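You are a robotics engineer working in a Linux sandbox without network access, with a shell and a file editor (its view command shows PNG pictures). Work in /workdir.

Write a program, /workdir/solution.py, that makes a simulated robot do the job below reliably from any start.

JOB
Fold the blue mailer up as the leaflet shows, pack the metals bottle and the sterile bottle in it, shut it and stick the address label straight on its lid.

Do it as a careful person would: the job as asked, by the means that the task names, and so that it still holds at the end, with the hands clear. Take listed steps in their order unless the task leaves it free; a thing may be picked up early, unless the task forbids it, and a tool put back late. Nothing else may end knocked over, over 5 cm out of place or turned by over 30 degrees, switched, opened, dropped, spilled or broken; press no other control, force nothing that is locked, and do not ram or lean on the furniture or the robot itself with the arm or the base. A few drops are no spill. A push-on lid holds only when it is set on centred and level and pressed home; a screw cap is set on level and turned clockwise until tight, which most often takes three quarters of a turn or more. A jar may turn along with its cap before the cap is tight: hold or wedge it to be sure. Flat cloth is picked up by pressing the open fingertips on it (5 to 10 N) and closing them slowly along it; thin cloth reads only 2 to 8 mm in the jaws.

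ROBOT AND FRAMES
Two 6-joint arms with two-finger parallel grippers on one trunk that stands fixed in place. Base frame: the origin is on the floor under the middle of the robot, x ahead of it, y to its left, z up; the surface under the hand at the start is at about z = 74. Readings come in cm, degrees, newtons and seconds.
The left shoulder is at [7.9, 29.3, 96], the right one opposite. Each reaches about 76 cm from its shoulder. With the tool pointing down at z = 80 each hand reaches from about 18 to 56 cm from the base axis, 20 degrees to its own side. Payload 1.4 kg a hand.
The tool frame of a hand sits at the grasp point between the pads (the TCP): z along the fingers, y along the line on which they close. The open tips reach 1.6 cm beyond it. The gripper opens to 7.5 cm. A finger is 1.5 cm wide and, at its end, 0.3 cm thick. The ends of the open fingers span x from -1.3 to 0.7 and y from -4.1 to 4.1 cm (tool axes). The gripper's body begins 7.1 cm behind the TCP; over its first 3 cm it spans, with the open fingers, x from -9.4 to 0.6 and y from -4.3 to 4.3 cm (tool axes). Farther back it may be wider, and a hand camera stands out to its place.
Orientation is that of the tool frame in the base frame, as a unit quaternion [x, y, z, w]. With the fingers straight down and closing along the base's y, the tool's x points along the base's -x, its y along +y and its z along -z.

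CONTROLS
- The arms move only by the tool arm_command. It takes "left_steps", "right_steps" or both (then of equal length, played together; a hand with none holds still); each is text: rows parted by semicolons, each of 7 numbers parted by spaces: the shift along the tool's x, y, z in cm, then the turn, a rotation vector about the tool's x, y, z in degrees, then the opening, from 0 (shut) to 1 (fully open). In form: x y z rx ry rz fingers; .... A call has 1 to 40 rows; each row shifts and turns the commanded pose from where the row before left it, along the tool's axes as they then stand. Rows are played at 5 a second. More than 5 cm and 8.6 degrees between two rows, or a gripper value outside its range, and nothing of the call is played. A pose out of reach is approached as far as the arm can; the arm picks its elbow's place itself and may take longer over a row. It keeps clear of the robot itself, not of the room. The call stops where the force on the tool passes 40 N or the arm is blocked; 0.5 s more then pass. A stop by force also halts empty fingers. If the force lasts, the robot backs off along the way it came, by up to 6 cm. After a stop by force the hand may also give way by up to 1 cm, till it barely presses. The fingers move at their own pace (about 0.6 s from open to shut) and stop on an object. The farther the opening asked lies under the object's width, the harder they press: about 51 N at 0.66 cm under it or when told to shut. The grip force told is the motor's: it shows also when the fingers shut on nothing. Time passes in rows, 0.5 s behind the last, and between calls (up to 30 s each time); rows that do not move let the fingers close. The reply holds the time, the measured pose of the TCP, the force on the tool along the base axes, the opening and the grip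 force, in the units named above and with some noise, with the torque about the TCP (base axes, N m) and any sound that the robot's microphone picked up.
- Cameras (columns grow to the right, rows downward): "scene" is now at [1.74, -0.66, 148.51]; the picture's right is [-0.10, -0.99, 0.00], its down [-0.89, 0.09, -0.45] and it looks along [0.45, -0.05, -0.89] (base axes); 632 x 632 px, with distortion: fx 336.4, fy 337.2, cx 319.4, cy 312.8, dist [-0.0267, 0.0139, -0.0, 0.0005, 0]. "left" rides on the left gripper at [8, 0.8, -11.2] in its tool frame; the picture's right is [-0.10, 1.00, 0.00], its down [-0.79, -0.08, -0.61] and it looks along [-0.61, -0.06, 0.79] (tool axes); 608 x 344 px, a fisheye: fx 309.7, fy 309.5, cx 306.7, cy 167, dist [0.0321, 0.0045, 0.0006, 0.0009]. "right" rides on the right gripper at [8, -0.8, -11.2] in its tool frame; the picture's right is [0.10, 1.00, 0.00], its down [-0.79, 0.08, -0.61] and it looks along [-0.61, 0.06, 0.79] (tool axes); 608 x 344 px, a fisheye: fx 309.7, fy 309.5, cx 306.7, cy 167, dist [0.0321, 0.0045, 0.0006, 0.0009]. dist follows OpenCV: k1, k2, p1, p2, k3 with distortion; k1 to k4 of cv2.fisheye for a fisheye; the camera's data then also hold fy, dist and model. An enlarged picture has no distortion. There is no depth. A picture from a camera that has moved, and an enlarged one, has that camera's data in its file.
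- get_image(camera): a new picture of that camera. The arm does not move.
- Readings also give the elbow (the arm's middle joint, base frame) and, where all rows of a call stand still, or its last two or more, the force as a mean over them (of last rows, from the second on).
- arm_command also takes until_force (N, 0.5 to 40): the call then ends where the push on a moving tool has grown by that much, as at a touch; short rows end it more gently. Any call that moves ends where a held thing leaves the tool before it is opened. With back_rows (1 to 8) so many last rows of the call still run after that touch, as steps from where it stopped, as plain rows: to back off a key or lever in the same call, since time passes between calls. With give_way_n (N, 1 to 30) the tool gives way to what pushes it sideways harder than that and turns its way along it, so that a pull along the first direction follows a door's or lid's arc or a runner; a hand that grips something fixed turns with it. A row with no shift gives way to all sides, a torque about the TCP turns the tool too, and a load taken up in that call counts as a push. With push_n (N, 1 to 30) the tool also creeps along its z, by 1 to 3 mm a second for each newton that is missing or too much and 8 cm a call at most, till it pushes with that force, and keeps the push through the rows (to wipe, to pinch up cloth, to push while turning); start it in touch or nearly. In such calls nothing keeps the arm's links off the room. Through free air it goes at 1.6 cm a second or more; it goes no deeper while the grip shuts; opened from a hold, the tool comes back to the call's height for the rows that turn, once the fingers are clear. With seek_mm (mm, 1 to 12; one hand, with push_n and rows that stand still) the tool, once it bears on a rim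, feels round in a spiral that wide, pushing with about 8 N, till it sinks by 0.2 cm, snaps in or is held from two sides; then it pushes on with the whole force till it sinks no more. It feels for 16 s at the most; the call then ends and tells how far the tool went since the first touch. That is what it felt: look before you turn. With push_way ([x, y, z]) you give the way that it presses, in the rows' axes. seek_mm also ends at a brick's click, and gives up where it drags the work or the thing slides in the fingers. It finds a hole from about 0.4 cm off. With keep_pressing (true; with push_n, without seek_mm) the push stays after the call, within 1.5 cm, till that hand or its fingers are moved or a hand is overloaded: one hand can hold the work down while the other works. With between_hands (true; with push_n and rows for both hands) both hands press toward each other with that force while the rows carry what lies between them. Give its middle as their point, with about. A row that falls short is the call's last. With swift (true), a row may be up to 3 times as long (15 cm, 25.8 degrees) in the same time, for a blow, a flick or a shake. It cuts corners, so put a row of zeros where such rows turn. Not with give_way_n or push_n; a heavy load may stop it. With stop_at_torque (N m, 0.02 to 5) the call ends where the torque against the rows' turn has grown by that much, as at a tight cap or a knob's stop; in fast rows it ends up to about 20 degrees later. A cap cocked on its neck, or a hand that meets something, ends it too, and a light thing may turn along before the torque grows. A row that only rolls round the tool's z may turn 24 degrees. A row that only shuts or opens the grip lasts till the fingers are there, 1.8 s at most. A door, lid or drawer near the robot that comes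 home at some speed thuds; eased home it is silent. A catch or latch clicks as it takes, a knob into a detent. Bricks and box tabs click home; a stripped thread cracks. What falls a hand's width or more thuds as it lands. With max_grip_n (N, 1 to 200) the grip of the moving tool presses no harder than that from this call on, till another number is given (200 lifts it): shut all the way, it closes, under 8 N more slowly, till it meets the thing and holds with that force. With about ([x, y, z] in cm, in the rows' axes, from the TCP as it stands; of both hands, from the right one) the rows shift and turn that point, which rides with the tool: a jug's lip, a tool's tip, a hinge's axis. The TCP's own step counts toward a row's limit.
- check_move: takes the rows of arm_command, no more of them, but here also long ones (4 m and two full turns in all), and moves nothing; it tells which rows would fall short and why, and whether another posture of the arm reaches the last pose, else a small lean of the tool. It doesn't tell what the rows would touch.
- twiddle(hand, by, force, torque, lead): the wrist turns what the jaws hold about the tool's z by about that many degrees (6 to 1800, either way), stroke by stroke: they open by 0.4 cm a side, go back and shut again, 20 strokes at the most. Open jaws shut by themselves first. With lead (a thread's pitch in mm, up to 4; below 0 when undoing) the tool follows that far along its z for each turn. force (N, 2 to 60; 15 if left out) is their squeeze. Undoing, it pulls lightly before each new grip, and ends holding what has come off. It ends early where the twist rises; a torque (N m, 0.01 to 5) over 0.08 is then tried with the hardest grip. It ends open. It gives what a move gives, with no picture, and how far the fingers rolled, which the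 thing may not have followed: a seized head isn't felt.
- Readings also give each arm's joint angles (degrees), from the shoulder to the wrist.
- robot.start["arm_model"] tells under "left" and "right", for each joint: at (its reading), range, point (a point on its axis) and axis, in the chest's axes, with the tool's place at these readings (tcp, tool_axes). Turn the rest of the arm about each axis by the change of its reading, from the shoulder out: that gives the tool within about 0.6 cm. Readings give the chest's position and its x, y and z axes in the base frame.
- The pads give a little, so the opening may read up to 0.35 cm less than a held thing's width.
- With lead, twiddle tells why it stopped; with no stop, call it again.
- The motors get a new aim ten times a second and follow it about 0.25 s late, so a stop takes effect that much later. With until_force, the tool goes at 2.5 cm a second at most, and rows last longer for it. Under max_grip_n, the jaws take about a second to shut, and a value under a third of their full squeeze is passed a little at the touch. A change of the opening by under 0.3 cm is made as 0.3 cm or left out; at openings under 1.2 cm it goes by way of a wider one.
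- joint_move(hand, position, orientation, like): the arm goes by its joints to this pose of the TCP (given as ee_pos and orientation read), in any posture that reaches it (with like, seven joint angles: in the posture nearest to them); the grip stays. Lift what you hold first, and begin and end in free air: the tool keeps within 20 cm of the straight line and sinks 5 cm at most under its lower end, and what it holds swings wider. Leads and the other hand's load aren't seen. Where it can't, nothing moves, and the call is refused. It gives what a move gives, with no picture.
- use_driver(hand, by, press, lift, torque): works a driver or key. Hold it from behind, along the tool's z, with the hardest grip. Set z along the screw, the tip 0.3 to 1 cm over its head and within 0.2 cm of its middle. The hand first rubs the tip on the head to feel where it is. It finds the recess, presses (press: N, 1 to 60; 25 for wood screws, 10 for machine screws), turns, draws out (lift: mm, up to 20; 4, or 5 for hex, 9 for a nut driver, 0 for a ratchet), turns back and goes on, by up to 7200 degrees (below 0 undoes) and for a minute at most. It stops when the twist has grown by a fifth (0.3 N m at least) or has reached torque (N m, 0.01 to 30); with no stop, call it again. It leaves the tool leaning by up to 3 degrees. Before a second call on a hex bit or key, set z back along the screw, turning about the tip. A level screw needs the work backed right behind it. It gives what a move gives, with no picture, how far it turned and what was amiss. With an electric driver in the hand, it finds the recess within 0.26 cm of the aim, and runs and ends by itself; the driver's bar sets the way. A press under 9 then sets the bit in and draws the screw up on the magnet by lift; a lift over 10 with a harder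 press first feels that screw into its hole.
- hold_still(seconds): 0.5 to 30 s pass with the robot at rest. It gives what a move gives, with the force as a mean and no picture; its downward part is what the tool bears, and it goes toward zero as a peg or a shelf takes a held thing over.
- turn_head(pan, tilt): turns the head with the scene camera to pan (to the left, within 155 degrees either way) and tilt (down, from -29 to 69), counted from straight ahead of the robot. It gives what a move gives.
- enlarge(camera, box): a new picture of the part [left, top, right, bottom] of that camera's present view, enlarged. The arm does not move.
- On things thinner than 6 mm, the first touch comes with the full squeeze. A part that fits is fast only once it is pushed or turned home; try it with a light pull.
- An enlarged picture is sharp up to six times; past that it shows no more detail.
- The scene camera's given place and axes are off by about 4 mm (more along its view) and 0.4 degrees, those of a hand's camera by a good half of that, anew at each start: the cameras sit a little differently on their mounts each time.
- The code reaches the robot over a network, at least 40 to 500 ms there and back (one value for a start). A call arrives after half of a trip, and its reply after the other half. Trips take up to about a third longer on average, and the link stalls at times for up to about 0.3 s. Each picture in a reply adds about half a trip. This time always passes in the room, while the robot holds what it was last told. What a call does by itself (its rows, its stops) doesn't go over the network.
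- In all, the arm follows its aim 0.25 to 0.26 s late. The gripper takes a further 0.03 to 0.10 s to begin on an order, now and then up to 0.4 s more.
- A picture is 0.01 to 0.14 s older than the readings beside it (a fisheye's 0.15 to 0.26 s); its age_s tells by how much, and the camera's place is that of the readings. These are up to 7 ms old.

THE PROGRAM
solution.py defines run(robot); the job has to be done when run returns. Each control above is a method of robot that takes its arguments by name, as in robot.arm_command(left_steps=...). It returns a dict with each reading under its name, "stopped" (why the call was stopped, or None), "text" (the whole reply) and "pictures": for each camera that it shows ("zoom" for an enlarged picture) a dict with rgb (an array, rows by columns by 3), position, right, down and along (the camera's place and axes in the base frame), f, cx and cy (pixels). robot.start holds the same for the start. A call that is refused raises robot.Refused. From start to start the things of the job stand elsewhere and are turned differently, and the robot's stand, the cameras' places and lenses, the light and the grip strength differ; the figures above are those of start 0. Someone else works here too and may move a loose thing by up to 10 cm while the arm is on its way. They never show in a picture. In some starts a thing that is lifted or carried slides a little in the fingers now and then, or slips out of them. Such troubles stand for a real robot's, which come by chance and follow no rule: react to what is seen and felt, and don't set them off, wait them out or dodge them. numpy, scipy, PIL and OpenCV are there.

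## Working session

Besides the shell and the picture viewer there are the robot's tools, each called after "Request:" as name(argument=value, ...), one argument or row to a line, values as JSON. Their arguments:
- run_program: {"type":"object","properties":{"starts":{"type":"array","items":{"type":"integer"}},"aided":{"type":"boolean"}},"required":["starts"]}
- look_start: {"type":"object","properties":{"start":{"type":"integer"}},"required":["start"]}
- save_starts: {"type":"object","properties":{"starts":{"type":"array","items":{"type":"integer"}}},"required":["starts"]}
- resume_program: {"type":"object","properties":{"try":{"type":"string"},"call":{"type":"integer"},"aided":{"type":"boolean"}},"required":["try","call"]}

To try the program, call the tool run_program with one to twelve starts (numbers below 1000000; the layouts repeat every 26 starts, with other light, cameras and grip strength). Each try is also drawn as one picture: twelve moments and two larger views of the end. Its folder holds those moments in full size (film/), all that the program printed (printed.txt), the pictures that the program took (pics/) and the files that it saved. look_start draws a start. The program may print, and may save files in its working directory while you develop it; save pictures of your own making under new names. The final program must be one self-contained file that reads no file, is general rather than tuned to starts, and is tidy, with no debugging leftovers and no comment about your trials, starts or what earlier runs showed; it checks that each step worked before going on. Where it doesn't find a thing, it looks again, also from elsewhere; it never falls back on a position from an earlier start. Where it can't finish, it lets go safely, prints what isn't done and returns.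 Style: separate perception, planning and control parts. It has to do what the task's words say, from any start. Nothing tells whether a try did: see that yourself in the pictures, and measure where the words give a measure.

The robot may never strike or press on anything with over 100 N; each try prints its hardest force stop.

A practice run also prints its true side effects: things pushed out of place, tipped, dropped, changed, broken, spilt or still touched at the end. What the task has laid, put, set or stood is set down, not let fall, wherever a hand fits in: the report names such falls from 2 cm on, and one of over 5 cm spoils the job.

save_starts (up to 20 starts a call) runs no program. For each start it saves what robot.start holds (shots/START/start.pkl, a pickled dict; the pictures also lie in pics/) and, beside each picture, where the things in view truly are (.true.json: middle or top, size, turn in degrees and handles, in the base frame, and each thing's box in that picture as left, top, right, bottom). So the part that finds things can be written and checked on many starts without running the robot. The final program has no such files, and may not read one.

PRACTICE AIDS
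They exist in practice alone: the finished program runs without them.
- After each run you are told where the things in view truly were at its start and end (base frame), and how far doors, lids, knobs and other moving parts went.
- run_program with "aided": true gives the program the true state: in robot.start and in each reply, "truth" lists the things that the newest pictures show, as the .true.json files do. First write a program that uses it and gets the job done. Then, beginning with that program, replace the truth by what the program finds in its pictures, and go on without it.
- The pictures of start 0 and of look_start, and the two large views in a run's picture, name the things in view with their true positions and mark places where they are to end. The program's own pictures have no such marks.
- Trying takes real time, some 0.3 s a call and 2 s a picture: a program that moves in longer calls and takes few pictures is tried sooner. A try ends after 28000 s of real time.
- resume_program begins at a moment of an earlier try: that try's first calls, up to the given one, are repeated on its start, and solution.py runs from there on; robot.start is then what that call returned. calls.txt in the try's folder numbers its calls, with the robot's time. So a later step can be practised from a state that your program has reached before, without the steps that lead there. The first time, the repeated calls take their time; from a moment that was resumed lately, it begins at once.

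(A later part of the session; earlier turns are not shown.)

```bash
cd /workdir && wc -l p/*.py && cat p/48_hands.py
```

```text
   393 p/10_geometry.py
   478 p/20_perception.py
   746 p/30_planning.py
   245 p/40_control.py
    62 p/45_scene.py
   312 p/48_hands.py
   376 p/50_job.py
  2612 total


class Hands:
    """The moves that the job is made of. Each begins and ends in free air, unless it takes hold of something."""

    def __init__(self, body, scene):
        self.body, self.scene, self.arms = body, scene, body.arms

    # ---- Free air ----

    def travel(self, hand, aim, carrying=None, grip=Body.FULL_GRIP):
        """A move round whatever is in the way; carrying names a bottle that is in the hand."""
        arm, other = self.arms[hand], self.arms[OTHER[hand]]
        balls = np.vstack([card_balls(self.scene.mailer, 0.6), self.scene.bench.balls(carrying)])
        aim = within_reach(arm.chain, aim.with_gap(arm.aim.gap) if aim.gap is None else aim)
        route, _ = Surroundings(arm.chain, hand, other.chain, other.aim, balls).route(arm.aim.but(), aim, 4.5 if carrying else 2.5)
        self.body.move({hand: route}, speed=2 if carrying else 3.5, turn=5 if carrying else 7.5, grip=grip,
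                       free=not carrying, holding=bool(carrying))

    def go(self, aims):
        for hand, aim in aims.items():
            if np.linalg.norm(self.arms[hand].aim.tip - aim.tip) > 3:
                self.travel(hand, aim)

    def rest(self, hands=HANDS):
        self.go({hand: rest_aim(hand, self.scene.mailer) for hand in hands})

    def park(self, out=0.0):
        self.go({hand: park_aim(hand, out) for hand in HANDS})

    def withdraw(self):
        """Stops pushing, lets go and backs off along the fingers, after a move that went wrong."""
        low = {hand: arm.actual.but(gap=arm.aim.gap) for hand, arm in self.arms.items() if arm.aim.tip[2] < TABLE + 16}
        with contextlib.suppress(Trouble):
            self.body.move(low, rows=4)
        for hand in low:
            with contextlib.suppress(Trouble):
                loose = self.let_go(hand, min(JAW, self.arms[hand].gap + 1.5))
                self.body.move({hand: loose.but(3 * Z - 4 * loose.axes[:, 2])}, speed=1)

    def let_go(self, hand, gap):
        """Opens the jaws at once and then stops pushing; gives the aim at which the hand is left."""
        arm = self.arms[hand]
        arm.aim = arm.aim.with_gap(gap)
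        self.body.move({hand: arm.actual.but(gap=gap)}, rows=4)
        return arm.aim

    def calibrate(self, hand):
        """Learns an arm's errors from its camera's pictures of the flat blank; gives their misfit in pixels."""
        arm, blank, sightings = self.arms[hand], self.scene.mailer, []
        for aim in sighting_aims(arm.chain, hand, blank, self.scene.bench.balls()):
            self.travel(hand, aim)
            sighting = Sighting(self.body.hand_view(hand), arm)
            if sighting.match(blank, arm.errors):
                sightings.append(sighting)
        self.scene.check_unmoved()
        if len(sightings) < 5:
            raise Trouble('too few pictures show the blank')
        errors, misfits = fit_arm(blank, sightings)
        arm.believe(errors)
        return np.mean(misfits)

    # ---- Pressing and sliding ----

    def press(self, aims, force):
        """Stands fingertips, which are just over their aims, on the card and keeps them pressing."""
        self.body.move({hand: [aim, aim.but(push=-force * Z)] for hand, aim in aims.items()}, speed=0.5)
        for _ in range(2):
            self.body.move({hand: self.arms[hand].actual.but(gap=aim.gap, push=-force * Z) for hand, aim in aims.items()}, rows=2)

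    def pin(self, aims, force, approach=PIN_APPROACH):
        """Holds the mailer down at each hand's aim; approach gives the shifts that lead there."""
        ways = {hand: shifted(self.scene.mailer, hand, aim, approach) for hand, aim in aims.items()}
        for hand, way in ways.items():
            self.travel(hand, way[0])
        self.scene.check_unmoved()
        self.body.move({hand: way[1:] for hand, way in ways.items()}, free=True)
        self.press(aims, force)
        self.scene.mailer = self.scene.mailer.resting_on('base')

    def unpin(self, hands, approach=PIN_APPROACH):
        here = {hand: self.arms[hand].actual.but(gap=self.arms[hand].aim.gap) for hand in hands}
        self.body.move({hand: shifted(self.scene.mailer, hand, here[hand], [(0, 0, 0), *approach[::-1]]) for hand in hands})

    def slide(self, stroke, path, force):
        """Drags the mailer along a path, as far as the stroke goes, with fingertips that press on it."""
        self.pin({hand: aims[0] for hand, aims in stroke.items()}, force)
        lifts = {hand: (self.arms[hand].aim.tip - aims[0].tip) * Z for hand, aims in stroke.items()}
        self.body.move({hand: dragging([aim.but(lifts[hand]) for aim in aims], force) for hand, aims in stroke.items()}, rows=3)
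        self.scene.mailer = path[min(map(len, stroke.values())) - 1].resting_on('base')
        self.unpin(stroke)

    def take_front_wall(self, hand):
        aim = on_front_wall(self.scene.mailer, hand, 4.5)
        self.travel(hand, aim.but(6 * Z))
        self.scene.check_unmoved()
        self.body.move({hand: aim}, free=True)
        self.body.move({hand: aim.with_gap(0)}, rows=5)
        self.scene.mailer = self.scene.mailer.resting_on('base')

    def leave_front_wall(self, hand):
        here = self.arms[hand].actual
        self.body.move({hand: [here.but(gap=0), here.but(gap=4.5)]}, rows=4)
        self.body.move({hand: here.but(7 * Z, gap=4.5)})

    def tow(self, hand, path):
        """Takes the mailer along a path by its front wall."""
        self.take_front_wall(hand)
        aims = [on_front_wall(pose, hand) for pose in path]
        self.body.move({hand: [aim.but(0.4 * Z) for aim in aims] + aims[-1:]}, speed=1, turn=3)
        self.scene.mailer = path[-1].resting_on('base')
        self.leave_front_wall(hand)

    def touch_off(self, hand, aim, height=0.0):
        """How much too high the fingertips are read, as felt on a surface of that height under an aim."""
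        low = aim.but(Z * (TABLE + height + standoff(aim.axes, Z) - aim.tip[2]))
        self.travel(hand, low.but(6 * Z))
        self.body.move({hand: low.but(1.2 * Z)}, free=True)
        self.body.move({hand: [low, low.but(-0.4 * Z, push=-3 * Z)]}, speed=0.4)
        excess = self.arms[hand].actual.tip[2] - low.tip[2]
        self.body.move({hand: low.but((excess + 1) * Z)}, speed=0.4)
        return excess

    # ---- Folding ----

    def prise(self, plan, top):
        """Lifts the edge of a flat flap by tilting the hand so far."""
        hand, move, press = plan.hand, self.body.move, plan.press
        snug, rest = plan.span - 0.9, 0.45 * top
        self.travel(hand, plan.aim(-1, 0.6, 8))
        self.scene.check_unmoved()
        move({hand: plan.aim(-1, 0.6, 1)}, free=True)
        move({hand: [plan.aim(-1, 0.6), plan.aim(-1, 0.6, 0, 8, None, 0.4)]}, speed=0.3)
        pinching = ([plan.aim(-1, 0, 0, 8, snug, 0.4)] * 3
                    + [plan.aim(-1, 0, 0, force, snug, 3 / force) for force in np.linspace(8, press, 4)])
        tilting = ([plan.aim(-1, -0.3, 0, press, plan.shut, 3 / press)] * 2
                   + [plan.aim(tilt, -0.3, 0, press, plan.shut, max(0, 0.1 - tilt / 20)) for tilt in range(1, top + 1, 3)])
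        easing = ([plan.aim(tilt, -0.3, 0, press, plan.shut, 0) for tilt in np.arange(top - 2, rest, -3)]
                  + [plan.aim(rest, -0.3, 0, press / 2, plan.shut, 0)])
        move({hand: pinching}, rows=1, grip=plan.grip)
        with contextlib.suppress(Stopped):
            move({hand: tilting}, rows=1, grip=plan.grip)
        move({hand: easing}, rows=1, grip=plan.grip)
        wide = min(JAW, self.arms[hand].gap + 1.4)
        move({hand: plan.aim(rest, -0.3, 0, 0, wide)}, rows=4)
        move({hand: [plan.aim(rest, -0.3, 2, 0, wide), plan.aim(10, 0, 8, 0, wide)]})

    def push_round(self, fold, hand, excess=0.0):
        """Pushes a panel round its crease; the mailer has to be held."""
        mailer = self.scene.mailer
        before, forth, back, after = fold.in_reach(self.arms[hand].chain, mailer, hand).aims(mailer, hand)
        self.travel(hand, before[0])
        self.body.move({hand: [aim.but(excess * Z) for aim in before[1:]]}, free=True)
        self.body.follow(hand, [aim.but(excess * Z, push=aim.push) for aim in forth], lead=fold.lead, speed=fold.speed)
        self.body.move({hand: back + after}, speed=1.3)

    def raise_side(self, wall):
        """Rolls a side wall over its ears, and keeps it between the jaws."""
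        hand, other, move, mailer = wall.hand, OTHER[wall.hand], self.body.move, wall.mailer
        arm, wedge, roll, holding = self.arms[hand], wall.wedge(), wall.roll(), on_front_wall(mailer, other).but(push=-10 * Z)
        self.take_front_wall(other)
        if mailer.angles[hand + ' outer'] < 30:
            self.travel(hand, wedge[0].but(5 * Z))
            move({hand: wedge[0]}, free=True)
            move({other: on_front_wall(mailer, other, 0, wall.TILT).but(0.3 * Z)}, turn=2)
            move({hand: wedge[1]}, speed=1.2)
            move({other: holding}, turn=2)
            self.body.follow(hand, wedge[2:], lead=2, speed=1)
        else:
            self.travel(hand, shifted(mailer, hand, roll[0], [(3, 0, 2)])[0])
            move({hand: roll[0], other: holding})
        for aim in roll[1:-1]:
            move({hand: aim}, speed=0.65, grip=25, trimmed=aim is not roll[1])
            arm.take_up_lag(0.6)
        if arm.actual.tip[2] > arm.aim.tip[2] + 1.5:
            raise Trouble('the side wall does not go round')
        self.leave_front_wall(other)
        self.rest([other])
        move({hand: roll[-1]}, speed=0.65, grip=25, trimmed=True)
        move({hand: roll[-1].with_gap(0)}, rows=5, trimmed=True)
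        if not 0.3 < arm.gap < 2:
            raise Trouble('the side wall does not fold double')
        if arm.gap > 1:
            move({hand: wall.rocked(10, 30)}, rows=6)

    def lock_side(self, wall, clicked):
        """Leans the jaws in, farther and farther, till the tabs of the wall between them have clicked."""
        hand, move = wall.hand, self.body.move
        for fresh_grips in (2, 1, 0):
            move({hand: wall.rocked(0)}, rows=5)
            for lean in (-12, -17, -22, -27, -32):
                if not clicked():
                    move({hand: wall.rocked(lean, -150)}, rows=6)
            loose = self.let_go(hand, 3.4)
            if clicked() or not fresh_grips:
                break
            move({hand: [wall.rocked(0).but(gap=gap) for gap in (2.2, 0)]}, rows=6, grip=25)
        move({hand: loose.but(-8 * loose.axes[:, 2])})

    def hold_lid(self, hand):
        """Takes the standing lid between the jaws, reaching over a wing that is still flat."""
        mailer = self.scene.mailer
        self.travel(hand, astride_lid(mailer, hand, 8, 3, 6))
        self.scene.check_unmoved()
        self.body.move({hand: astride_lid(mailer, hand, -2.2, 3, 6)}, free=True)
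        self.body.move({hand: astride_lid(mailer, hand, -2.2, 0, 0)}, rows=6)

    def let_go_of_lid(self, hand):
        self.body.move({hand: astride_lid(self.scene.mailer, hand, -2.2, 3, 6)}, rows=5)
        self.body.move({hand: astride_lid(self.scene.mailer, hand, 8, 3, 6)})

    def pinch_wing(self, hand):
        """Takes a wing round its crease and holds it to the lid; the mailer has to be held till then."""
        mailer = self.scene.mailer
        aims = wing_wrap(mailer, hand)
        self.travel(hand, shifted(mailer, hand, aims[0], [(6, 1, 1)])[0])
        self.body.move({hand: aims[0]}, free=True)
        self.body.follow(hand, aims, lead=4, speed=1.2)
        self.body.move({hand: astride_lid(mailer, hand, -2.2, 0.2, 0)}, rows=7)

    def let_go_of_wing(self, hand):
        aims = [aim.but(push=aim.push / 2) for aim in wing_wrap(self.scene.mailer, hand)[:-7:-1]]
        self.body.move({hand: aims[0]}, rows=5)
        self.body.move({hand: aims + shifted(self.scene.mailer, hand, aims[-1], [(8, 0, 2)])}, speed=1.2)

    def shut(self, plan):
        hand, other, leading, pressing = plan.hand, OTHER[plan.hand], plan.leading(), plan.pressing()
        self.pin({other: backstop(plan.mailer, other)}, 16, BACKSTOP_APPROACH)
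        self.travel(hand, leading[0].but(4 * Z))
        self.body.move({hand: leading[0]}, free=True)
        self.body.follow(hand, leading, lead=2, speed=1)
        for aim in pressing:
            self.body.move({hand: aim}, speed=0.5)
        self.body.move({hand: [pressing[-1].but(), pressing[-1].but(6 * Z)]}, speed=0.5)
        self.unpin([other], BACKSTOP_APPROACH)

    # ---- Bottles ----

    BOTTLE_GRIP = 18

    def carry(self, name, plan):
        """Takes a bottle where the hand's camera sees it and sets it down at the plan's goal; back, if the mailer has moved."""
        hand, bottles = plan.hand, self.scene.bench.bottles
        move = functools.partial(self.body.move, grip=self.BOTTLE_GRIP, holding=True)
        self.travel(hand, plan.taking(bottles[name])[0])
        seen = fit_bottle(self.body.hand_view(hand), name, bottles[name], 3, 20)
        if not seen:
            raise Trouble(f'the {name} is no longer where it was')
        _, over, down = plan.taking(seen)
        move({hand: [over, down]}, speed=1)
        move({hand: down.with_gap(0)}, rows=7)
        if not BOTTLE - 0.6 < self.arms[hand].gap < BOTTLE + 0.5:
            raise Trouble(f'the {name} was not gripped')
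        back = [down.but(height * Z, gap=0) for height in (4.3, 0.8, 0)]
        setting, bottles[name] = plan.setting(), plan.goal
        move({hand: back[0]}, speed=1)
        self.travel(hand, setting[0], name, self.BOTTLE_GRIP)
        if self.scene.has_moved():
            setting, bottles[name] = back, seen
            self.travel(hand, setting[0], name, self.BOTTLE_GRIP)
        move({hand: setting[1:-1]}, speed=1.2)
        move({hand: setting[-1].but(push=-2 * Z)}, speed=0.4)
        loose = self.arms[hand].actual.but(0.1 * Z, gap=BOTTLE + 1.2)
        self.body.move({hand: loose}, rows=4)
        self.body.move({hand: [loose.but(-5 * loose.axes[:, 2]), loose.but(Z - 11 * loose.axes[:, 2])]}, speed=1.2)

    # ---- Label ----

    def take_label(self, grip):
        hand, move, bench = grip.hand, self.body.move, self.scene.bench
        self.travel(hand, grip.taking(bench.feeder)[0].but(4 * Z))
        seen = fit_label(self.body.hand_view(hand), bench.feeder, FEEDER_TOP, turn=10)
        if not seen:
            raise Trouble('the label is no longer where it was')
        before, under, closing, held = grip.taking(seen)
        move({hand: before}, free=True)
        move({hand: under}, speed=0.6)
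        move({hand: [closing, held]}, rows=5)
        move({hand: grip.peeling(seen)}, speed=0.5)

    def line_up_label(self, grip):
        """Holds the label over its place; gives that place as the hand has to aim at it."""
        place = aimed = label_place(self.scene.mailer)
        expected, height, slope = grip.hovering(place)
        for _ in range(2):
            self.body.move({grip.hand: grip.laying(aimed)[0]}, speed=0.6)
            seen = self.scene.label_near(expected, height, slope)
            if seen:
                aside = seen.local(expected.origin)[0]
                aimed = Frame(*aimed.world(aside * X)[:2], aimed.yaw + wrap(expected.yaw - seen.yaw))
        return aimed

    def lay_label(self, grip):
        """Lays the held label on the lid; the other hand holds it there while the fingers come off its glue."""
        hand, other, move, mailer = grip.hand, OTHER[grip.hand], self.body.move, self.scene.mailer
        self.go({hand: grip.laying(label_place(mailer))[0]})
        place = self.line_up_label(grip)
        laying = grip.laying(place)
        move({hand: laying[:2]}, speed=0.6)
        move({hand: laying[2:]}, speed=0.4)
        self.pin({other: on_label(mailer, other, 1.6)}, 14, LABEL_APPROACH)
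        loose = grip.at(place, (0, -2.6, LID_TOP + 0.5), 2.2)
        move({hand: loose}, rows=6)
        move({hand: loose.but(mailer.way(0, -5, 0))}, speed=0.3)
        move({hand: loose.but(mailer.way(0, -5, 6))})

    def rub_label(self, hand):
        """Presses the label on, place by place, with a hand that already stands on it."""
        for v in (3.2, 0, -1.6, -3.2):
            here, aim = self.arms[hand].aim, on_label(self.scene.mailer, hand, v)
            self.body.move({hand: [here.but(), here.but(1.8 * Z), aim.but(1.8 * Z), aim] + [aim.but(push=-8 * Z)] * 2}, speed=0.6)
        self.unpin([hand], LABEL_APPROACH)
```

```bash
cd /workdir && cat p/10_geometry.py && cat ed.py full.sh m.py
```

```text
"""Folds a roll-end mailer, packs two bottles in it, shuts it and labels it.

The file has five parts: geometry and models, perception, planning, control, and the job itself.
Lengths are in cm, angles in degrees and forces in N. Places on the mailer are (u, v, w): u runs along the
base to its right end, v from the front wall to the lid, and w upward.
"""
import contextlib
import dataclasses
import functools
import itertools

import cv2
import numpy as np
from scipy.ndimage import map_coordinates
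from scipy.optimize import least_squares
from scipy.spatial.distance import cdist
from scipy.spatial.transform import Rotation

# ======================================================================================================
# Geometry and models
# ======================================================================================================

X, Y, Z = np.eye(3)
TABLE = 74.0
HANDS = ('left', 'right')
SIDE = {'left': -1, 'right': 1}
OTHER = {'left': 'right', 'right': 'left'}
TIP = 1.6
JAW = 7.5


class Trouble(Exception):
    """A step did not work."""


def unit(v):
    v = np.asarray(v, float)
    return v / np.linalg.norm(v)


def sin(degrees):
    return np.sin(np.radians(degrees))


def cos(degrees):
    return np.cos(np.radians(degrees))


def wrap(degrees, period=360.0):
    return (degrees + period / 2) % period - period / 2


def rot(axis, degrees):
    x, y, z = unit(axis)
    k = np.array([[0, -z, y], [z, 0, -x], [-y, x, 0]])
    return np.eye(3) + sin(degrees) * k + (1 - cos(degrees)) * k @ k


def turn_of(rotvec):
    return Rotation.from_rotvec(np.radians(rotvec)).as_matrix()


def rotvec_of(matrix):
    return np.degrees(Rotation.from_matrix(matrix).as_rotvec())


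def angle_about(axis, a, b):
    """The signed angle that turns a to b, seen along the axis."""
    return np.degrees(np.arctan2(axis @ np.cross(a, b), a @ b - (a @ axis) * (b @ axis)))


def attitude(hand, inward=0.0, forward=0.0, roll=0.0):
    """Tool axes in (u, v, w), mirrored for the two hands.

    With all angles zero the fingers point down, the jaws close along u and the camera faces the robot. Roll
    turns the camera to the hand's outer side; then the fingers swing toward the middle and toward the lid.
    """
    side = SIDE[hand]
    down = np.column_stack([-Y, -X, -Z])
    return rot(X, forward) @ rot(Y, side * inward) @ rot(Z, side * roll) @ down


def _mirrored(half):
    return half + [(-u, v) for u, v in half[::-1]]


def _panel_table():
    """Name -> (parent, a point of the crease, the flat direction away from the crease, outline).

    The base and the back wall have no parent: the blank rests on the crease between them, and may tip about it.
    """
    notch = [(-1.1, -10.3), (-.75, -9.5), (0, -9.2), (.75, -9.5), (1.1, -10.3)]
    tuck = [(8.35, 20.64), (8.35, 22.9), (8.15, 23.8), (7.7, 24.5), (7.0, 24.95), (6.1, 25.1)]
    table = {
        'base': (None, (0, 5.3), (0, -1), _mirrored([(9.58, -5.3), (9.58, 5.3)])),
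        'front': ('base', (0, -5.3), (0, -1), notch + _mirrored([(9.4, -10.3), (9.4, -5.3)])),
        'back': (None, (0, 5.3), (0, 1), _mirrored([(9.4, 5.3), (9.4, 10.3)])),
        'lid': ('back', (0, 10.3), (0, 1), _mirrored([(8.78, 10.3), (8.78, 20.64)])),
        'tuck': ('lid', (0, 20.64), (0, 1), _mirrored(tuck)),
    }
    ear = [(9.35, 5.45), (13.9, 5.45), (14.3, 5.9), (14.3, 8.6), (11.8, 10.05), (9.35, 10.15)]
    wing = [(8.76, 10.4), (10, 10.85), (11.5, 12.4), (12.95, 14.9), (12.95, 18.7), (8.76, 20.2)]
    for hand, s in SIDE.items():
        parts = {
            'front ear': ('front', 9.35, [(u, -v) for u, v in ear]),
            'back ear': ('back', 9.35, ear),
            'outer': ('base', 9.58, [(9.58, -5.4), (14.58, -5.4), (14.58, 5.4), (9.58, 5.4)]),
            'top': (hand + ' outer', 14.58, [(14.58, -5.1), (15.06, -5.1), (15.06, 5.1), (14.58, 5.1)]),
            'inner': (hand + ' top', 15.06, [(15.06, -5.1), (19.97, -4.8), (19.97, 4.8), (15.06, 5.1)]),
            'wing': ('lid', 8.76, wing),
        }
        for name, (parent, crease, outline) in parts.items():
            table[hand + ' ' + name] = (parent, (s * crease, 0), (s, 0), [(s * u, v) for u, v in outline])
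    return table


def _scatter(outline, step=1.0):
    """Points all over a flat outline."""
    corners = np.array(outline, np.float32)
    inside = [point for point in itertools.product(*map(np.arange, corners.min(0) + step / 2, corners.max(0), (step, step)))
              if cv2.pointPolygonTest(corners, tuple(map(float, point)), False) > 0]
    rim = [np.linspace(a, b, int(np.linalg.norm(b - a) / step) + 2) for a, b in zip(corners, np.roll(corners, -1, 0))]
    return np.vstack(rim + inside)


def _flat_picture():
    picture = np.full((800, 900), -1, np.int16)
    for number, panel in enumerate(PANELS.values()):
        cv2.fillPoly(picture, [np.round((np.array(panel[3]) + (22, 12)) * 20).astype(np.int32)], number)
    return picture


def panel_at(flat_points):
    """The number of the panel at each point (u, v) of the flat blank; -1 where there is no card."""
    column, row = np.clip(np.round((flat_points + (22, 12)) * 20), 0, (899, 799)).astype(int).T
    return FLAT_PICTURE[row, column]


def lineage(name):
    """A panel and those on which it hangs."""
    return [] if name is None else [name] + lineage(PANELS[name][0])


PANELS = _panel_table()
FLAT_PICTURE = _flat_picture()
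SCATTER = {name: _scatter(panel[3]) for name, panel in PANELS.items()}
CARD = 0.16
BOTTLE = 3.4
FEEDER_TOP = 7.5
LID_TOP = 5.1
LABEL_PLACE = 2.0
FACING = -90.0


def grid(*ranges):
    return np.array(list(itertools.product(*ranges)), float)


class Frame:
    """The place and heading of a thing on the table; places in it are (u, v, w), with w counted from the table."""

    def __init__(self, x, y, yaw):
        self.origin = np.array([x, y, TABLE])
        self.yaw = yaw
        self.axes = rot(Z, yaw)

    @property
    def pose(self):
        return np.array([*self.origin[:2], self.yaw])

    def way(self, *direction):
        return self.axes @ np.array(direction, float)

    def world(self, place):
        return self.origin + np.asarray(place, float) @ self.axes.T

    def local(self, point):
        return (np.asarray(point, float) - self.origin) @ self.axes

    def aim(self, place, axes, gap=None, push=(0, 0, 0)):
        return Aim(self.world(place), self.axes @ axes, gap, self.way(*push))

    def balls(self, places, radius):
        """Balls (x, y, z, radius) round places of the frame."""
        return np.c_[self.world(places), np.full(len(places), radius)]


class Mailer(Frame):
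    """The place and heading of the mailer's base, and the angle of each crease (0 is flat)."""

    def __init__(self, x, y, yaw, angles=None):
        super().__init__(x, y, yaw)
        self.angles = dict.fromkeys(PANELS, 0.0) | (angles or {})
        self._frames = {}

    def folded(self, angles):
        return Mailer(*self.pose, self.angles | angles)

    def moved(self, x, y, yaw):
        return Mailer(x, y, yaw, self.angles)

    def resting_on(self, name):
        """The mailer tipped so that its base, or else its back wall, lies on the table."""
        bend = self.angles['base'] + self.angles['back']
        return self.folded({'base': bend, 'back': bend} | {name: 0.0})

    def frame(self, name):
        """Rotation and shift that take flat (u, v, 0) points of a panel's middle plane to folded (u, v, w)."""
        if name not in self._frames:
            parent, crease, away, _ = PANELS[name]
            turn, shift = self.frame(parent) if parent else (np.eye(3), Z * CARD / 2)
            fold = rot((away[1], -away[0], 0), self.angles[name])
            pivot = np.array([*crease, 0.0])
            self._frames[name] = turn @ fold, shift + turn @ (pivot - fold @ pivot)
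        return self._frames[name]

    def on(self, name, u, v, inside=0.0):
        """Where the flat point (u, v) of a panel is, as (u, v, w); inside shifts it along the inner normal."""
        turn, shift = self.frame(name)
        return turn @ np.array([u, v, inside]) + shift

    def normal(self, name):
        return self.frame(name)[0][:, 2]

    def placed(self, name, flat_points):
        """Where flat points of a panel are in the base frame."""
        turn, shift = self.frame(name)
        return self.world(np.asarray(flat_points) @ turn[:, :2].T + shift)

    def outline(self, name):
        return self.placed(name, PANELS[name][3])

    def first_hit(self, eye, points):
        """At which part of its length each ray from the eye to a point first meets card."""
        eye, rays = self.local(eye), (points - eye) @ self.axes
        first = np.full(len(points), np.inf)
        for number, name in enumerate(PANELS):
            turn, shift = self.frame(name)
            start, ways = (eye - shift) @ turn, rays @ turn
            parts = -start[2] / (ways[:, 2] + 1e-12)
            hit = (panel_at(start[:2] + parts[:, None] * ways[:, :2]) == number) & (parts > 0)
            first = np.where(hit, np.minimum(first, parts), first)
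        return first

    def cloud(self):
        return np.vstack([self.placed(name, points) for name, points in SCATTER.items()])


class Chain:
    """Kinematics of one arm, from the arm model that the robot gives."""

    USED = [0, 1, 3, 4, 5, 6]
    STIFFNESS = np.array([80, 80, 80, 10, 10, 10.0])
    MOST_LEAD = 11.0

    def __init__(self, start, hand):
        model = start['arm_model'][hand]
        chest, origin = np.array(start['chest axes']).T, np.array(start['chest position'])
        self.q0 = np.array(model['at'])[self.USED]
        self.limits = np.array(model['range'])[self.USED]
        self.points = np.array(model['point'])[self.USED] @ chest.T + origin
        self.axes = np.array([unit(chest @ axis) for axis in np.array(model['axis'])[self.USED]])
        self.p0 = chest @ np.array(model['tcp']) + origin
        self.r0 = Rotation.from_matrix(chest @ np.array(model['tool_axes']).T).as_matrix()
        self.skew = np.array([np.cross(np.eye(3), axis) for axis in self.axes])
        self.skew2 = self.skew @ self.skew
        wrist = self.points[5] + self.axes[5] * ((self.points[4] - self.points[5]) @ self.axes[5])
        self.wrist = self.r0.T @ (wrist - self.p0)

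    def links(self, q):
        """The TCP, the tool's axes, and a point and the axis of each joint."""
        a = np.radians(q - self.q0)[:, None, None]
        turns = np.eye(3) + np.sin(a) * self.skew + (1 - np.cos(a)) * self.skew2
        r, t, points, axes = np.eye(3), np.zeros(3), np.empty((6, 3)), np.empty((6, 3))
        for i in range(6):
            points[i], axes[i] = r @ self.points[i] + t, r @ self.axes[i]
            r = r @ turns[i]
            t = points[i] - r @ self.points[i]
        return r @ self.p0 + t, r @ self.r0, points, axes

    def pose(self, q):
        return self.links(q)[:2]

    def jacobian(self, q):
        p, r, points, axes = self.links(q)
        return p, r, np.vstack([np.cross(axes, p - points).T, axes.T])

    def closed_form(self, p, r):
        """Elbow-up joint angles for a pose, and how many degrees they keep from the nearest limit."""
        pts, ax = self.points, self.axes
        wrist0 = self.p0 + self.r0 @ self.wrist
        wrist = p + r @ self.wrist
        d = np.zeros(6)
        d[0] = angle_about(ax[0], wrist0 - pts[0], wrist - pts[0])
        back = rot(ax[0], -d[0])
        wrist, r = pts[0] + back @ (wrist - pts[0]), back @ r
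        link0, link = wrist0 - pts[3], unit(r[:, 2] - ax[1] * (r[:, 2] @ ax[1]))
        pitch = angle_about(ax[1], link0, link)
        reach = wrist - link * np.linalg.norm(link0) - pts[1]
        upper, fore = pts[2] - pts[1], pts[3] - pts[2]
        a, b = np.linalg.norm(upper), np.linalg.norm(fore)
        bend = (reach @ reach - a * a - b * b) / (2 * a * b)
        bend0 = angle_about(ax[1], upper, fore)
        elbow = np.copysign(np.degrees(np.arccos(np.clip(bend, -1, 1))), bend0) - bend0
        d[1] = angle_about(ax[1], upper + rot(ax[1], elbow) @ fore, reach)
        d[2] = elbow * np.sign(ax[2] @ ax[1])
        d[3] = wrap(pitch - d[1] - elbow) * np.sign(ax[3] @ ax[1])
        r = rot(ax[1], -pitch) @ r
        d[4] = angle_about(ax[4], self.r0[:, 2], r[:, 2])
        d[5] = angle_about(ax[5], self.r0[:, 0], rot(ax[4], -d[4]) @ r[:, 0])
        middle = self.limits.mean(1)
        q = middle + wrap(self.q0 + d - middle)
        spare = np.minimum(q - self.limits[:, 0], self.limits[:, 1] - q).min()
        return q, min(spare, (0.95 - bend) * 100)

    def most_press(self, aim):
        """The hardest press at an aim; for more the command would lead so far that the arm counts as blocked."""
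        _, axes, jac = self.jacobian(self.closed_form(aim.tcp, aim.axes)[0])
        torque = jac.T @ np.r_[Z, np.cross(TIP * axes[:, 2], Z)] / 100
        return (self.MOST_LEAD - 1) / np.linalg.norm(jac[:3] @ (torque / self.STIFFNESS))

    def load(self, q):
        """Roughly the torque (N m) that the arm's weight puts on each joint."""
        p, r, points, axes = self.links(q)
        masses = [(1, 1.4, points[1:3].mean(0)), (2, 1.0, points[2:4].mean(0)), (3, .45, points[4]),
                  (4, .4, points[5]), (5, .7, p + r @ np.array([-4, 0, -9.0]))]
        torque = np.zeros(6)
        for joint, mass, centre in masses:
            arms = (centre - points[:joint + 1]) / 100
            torque[:joint + 1] += 9.81 * mass * (arms[:, 0] * axes[:joint + 1, 1] - arms[:, 1] * axes[:joint + 1, 0])
        return torque

    def solve(self, p, r, q):
        """Joint angles near q for a pose, and the distance that is left."""
        weight = np.array([1, 1, 1, 15, 15, 15.0])
        for _ in range(30):
            at, axes, jac = self.jacobian(q)
            error = np.r_[p - at, np.radians(rotvec_of(r @ axes.T))] * weight
            if np.abs(error).max() < 2e-3:
                break
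            jac = jac * weight[:, None]
            step = np.degrees(np.linalg.solve(jac.T @ jac + 0.05 * np.eye(6), jac.T @ error))
            q = np.clip(q + step * min(1, 25 / np.abs(step).max()), *self.limits.T)
        return q, np.linalg.norm(error)


class Errors:
    """How an arm's true joint angles and camera mount differ from what is read.

    The 27 values are, for each joint, an offset, a give under load and half the backlash; then a shift and a
    turn of the camera on its mount; and last a shift of the whole arm.
    """

    USUAL = np.r_[np.zeros(6), 0, .13, .2, .5, .8, 0, -.15, -.08, -.03, -.05, -.03, -.08, np.zeros(9)]
    USUAL_LOAD = np.array([0, 11, 5.4, .5, 0, 0])
    SPREAD = np.r_[.7, .8, 1.2, 3, 2, 2.5, 1e-3, .015, .025, .15, .15, 1e-3, [.03] * 6, [.2] * 3, [.25] * 3, 1.5, 1.5, .8]

    def __init__(self, values=USUAL):
        self.values = np.array(values, float)
        self.offset, self.give, self.backlash, mount = self.values[:24].reshape(4, 6)
        self.shift, self.turn, self.base = mount[:3], turn_of(mount[3:]), self.values[24:]

    def slack(self, load, sense):
        return self.offset + self.give * (load - self.USUAL_LOAD) + self.backlash * sense


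class Aim:
    """A place for the point midway between the fingertips, with the tool's axes and the jaws' gap.

    The tool is to exert the force push and, about that point, the torque twist (N cm).
    """

    def __init__(self, tip, axes, gap=None, push=(0, 0, 0), twist=(0, 0, 0)):
        self.tip, self.axes, self.gap = np.asarray(tip, float), axes, gap
        self.push, self.twist = np.asarray(push, float), np.asarray(twist, float)

    @property
    def tcp(self):
        return self.tip - TIP * self.axes[:, 2]

    def but(self, shift=(0, 0, 0), gap=None, push=(0, 0, 0)):
        """This aim, shifted, and with no force unless one is given."""
        return Aim(self.tip + shift, self.axes, self.gap if gap is None else gap, push)

    def with_gap(self, gap):
        return Aim(self.tip, self.axes, gap, self.push, self.twist)

    def toward(self, other, part):
        def mix(name):
            return getattr(self, name) * (1 - part) + getattr(other, name) * part

        axes = self.axes @ turn_of(part * rotvec_of(self.axes.T @ other.axes))
        return Aim(mix('tip'), axes, mix('gap'), mix('push'), mix('twist'))
def sub(f,a,b,n=1):
    f={'g':'p/10_geometry.py','v':'p/20_perception.py','p':'p/30_planning.py','c':'p/40_control.py','s':'p/45_scene.py','h':'p/48_hands.py','j':'p/50_job.py','d':'dev.py'}.get(f,f)
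    s=open(f).read(); assert s.count(a)==n or (n==0 and a in s),(f,s.count(a),a); open(f,'w').write(s.replace(a,b))
#!/bin/bash
./r.sh 0 9 "" "" "DETAIL=('raise_side','lock_side','push_round','pinch_wing','hold_lid','let_go_of_wing','let_go_of_lid','shut','carry','take_label','lay_label','rub_label','prise','slide','tow','pin','unpin','withdraw','travel'); j.on=('',)"
#!/usr/bin/env python3
# m.py 'run:call:first:last[:python]' ...   one solution.py for several resume points, told apart by the robot's time
import sys,glob,json,re,subprocess
out='SPECS=[]\n'
for i,spec in enumerate(sys.argv[1:]):
    run,call,first,last,*code=spec.split(':',4); call=int(call)
    d=sorted(glob.glob(f'runs/{run}')+glob.glob(f'runs/{run}_*'))[0]
    S=json.load(open(f'{d}/state{call:04d}.json'))
    t=[float(l.split()[1]) for l in open(d+'/calls.txt') if l.split()[0]==str(call)][0]
    out+=f'def spec{i}(j,b):\n    global LOUD,DETAIL,LIMIT\n    {(code or ["pass"])[0]}\n    j.play({first},{last})\nSPECS.append(({t},{S!r},spec{i}))\n'
out+='''def run(robot):
    t,S,f=min(SPECS,key=lambda s:abs(s[0]-robot.start['time']))
    j=begin(robot,S); j.body.n0=j.body.n
    try: f(j,j.body)
    except Limit: print('LIMIT #%d'%j.body.n)
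'''
open('exp/_r.py','w').write(out); subprocess.run(['./b.sh','exp/_r.py'])
```

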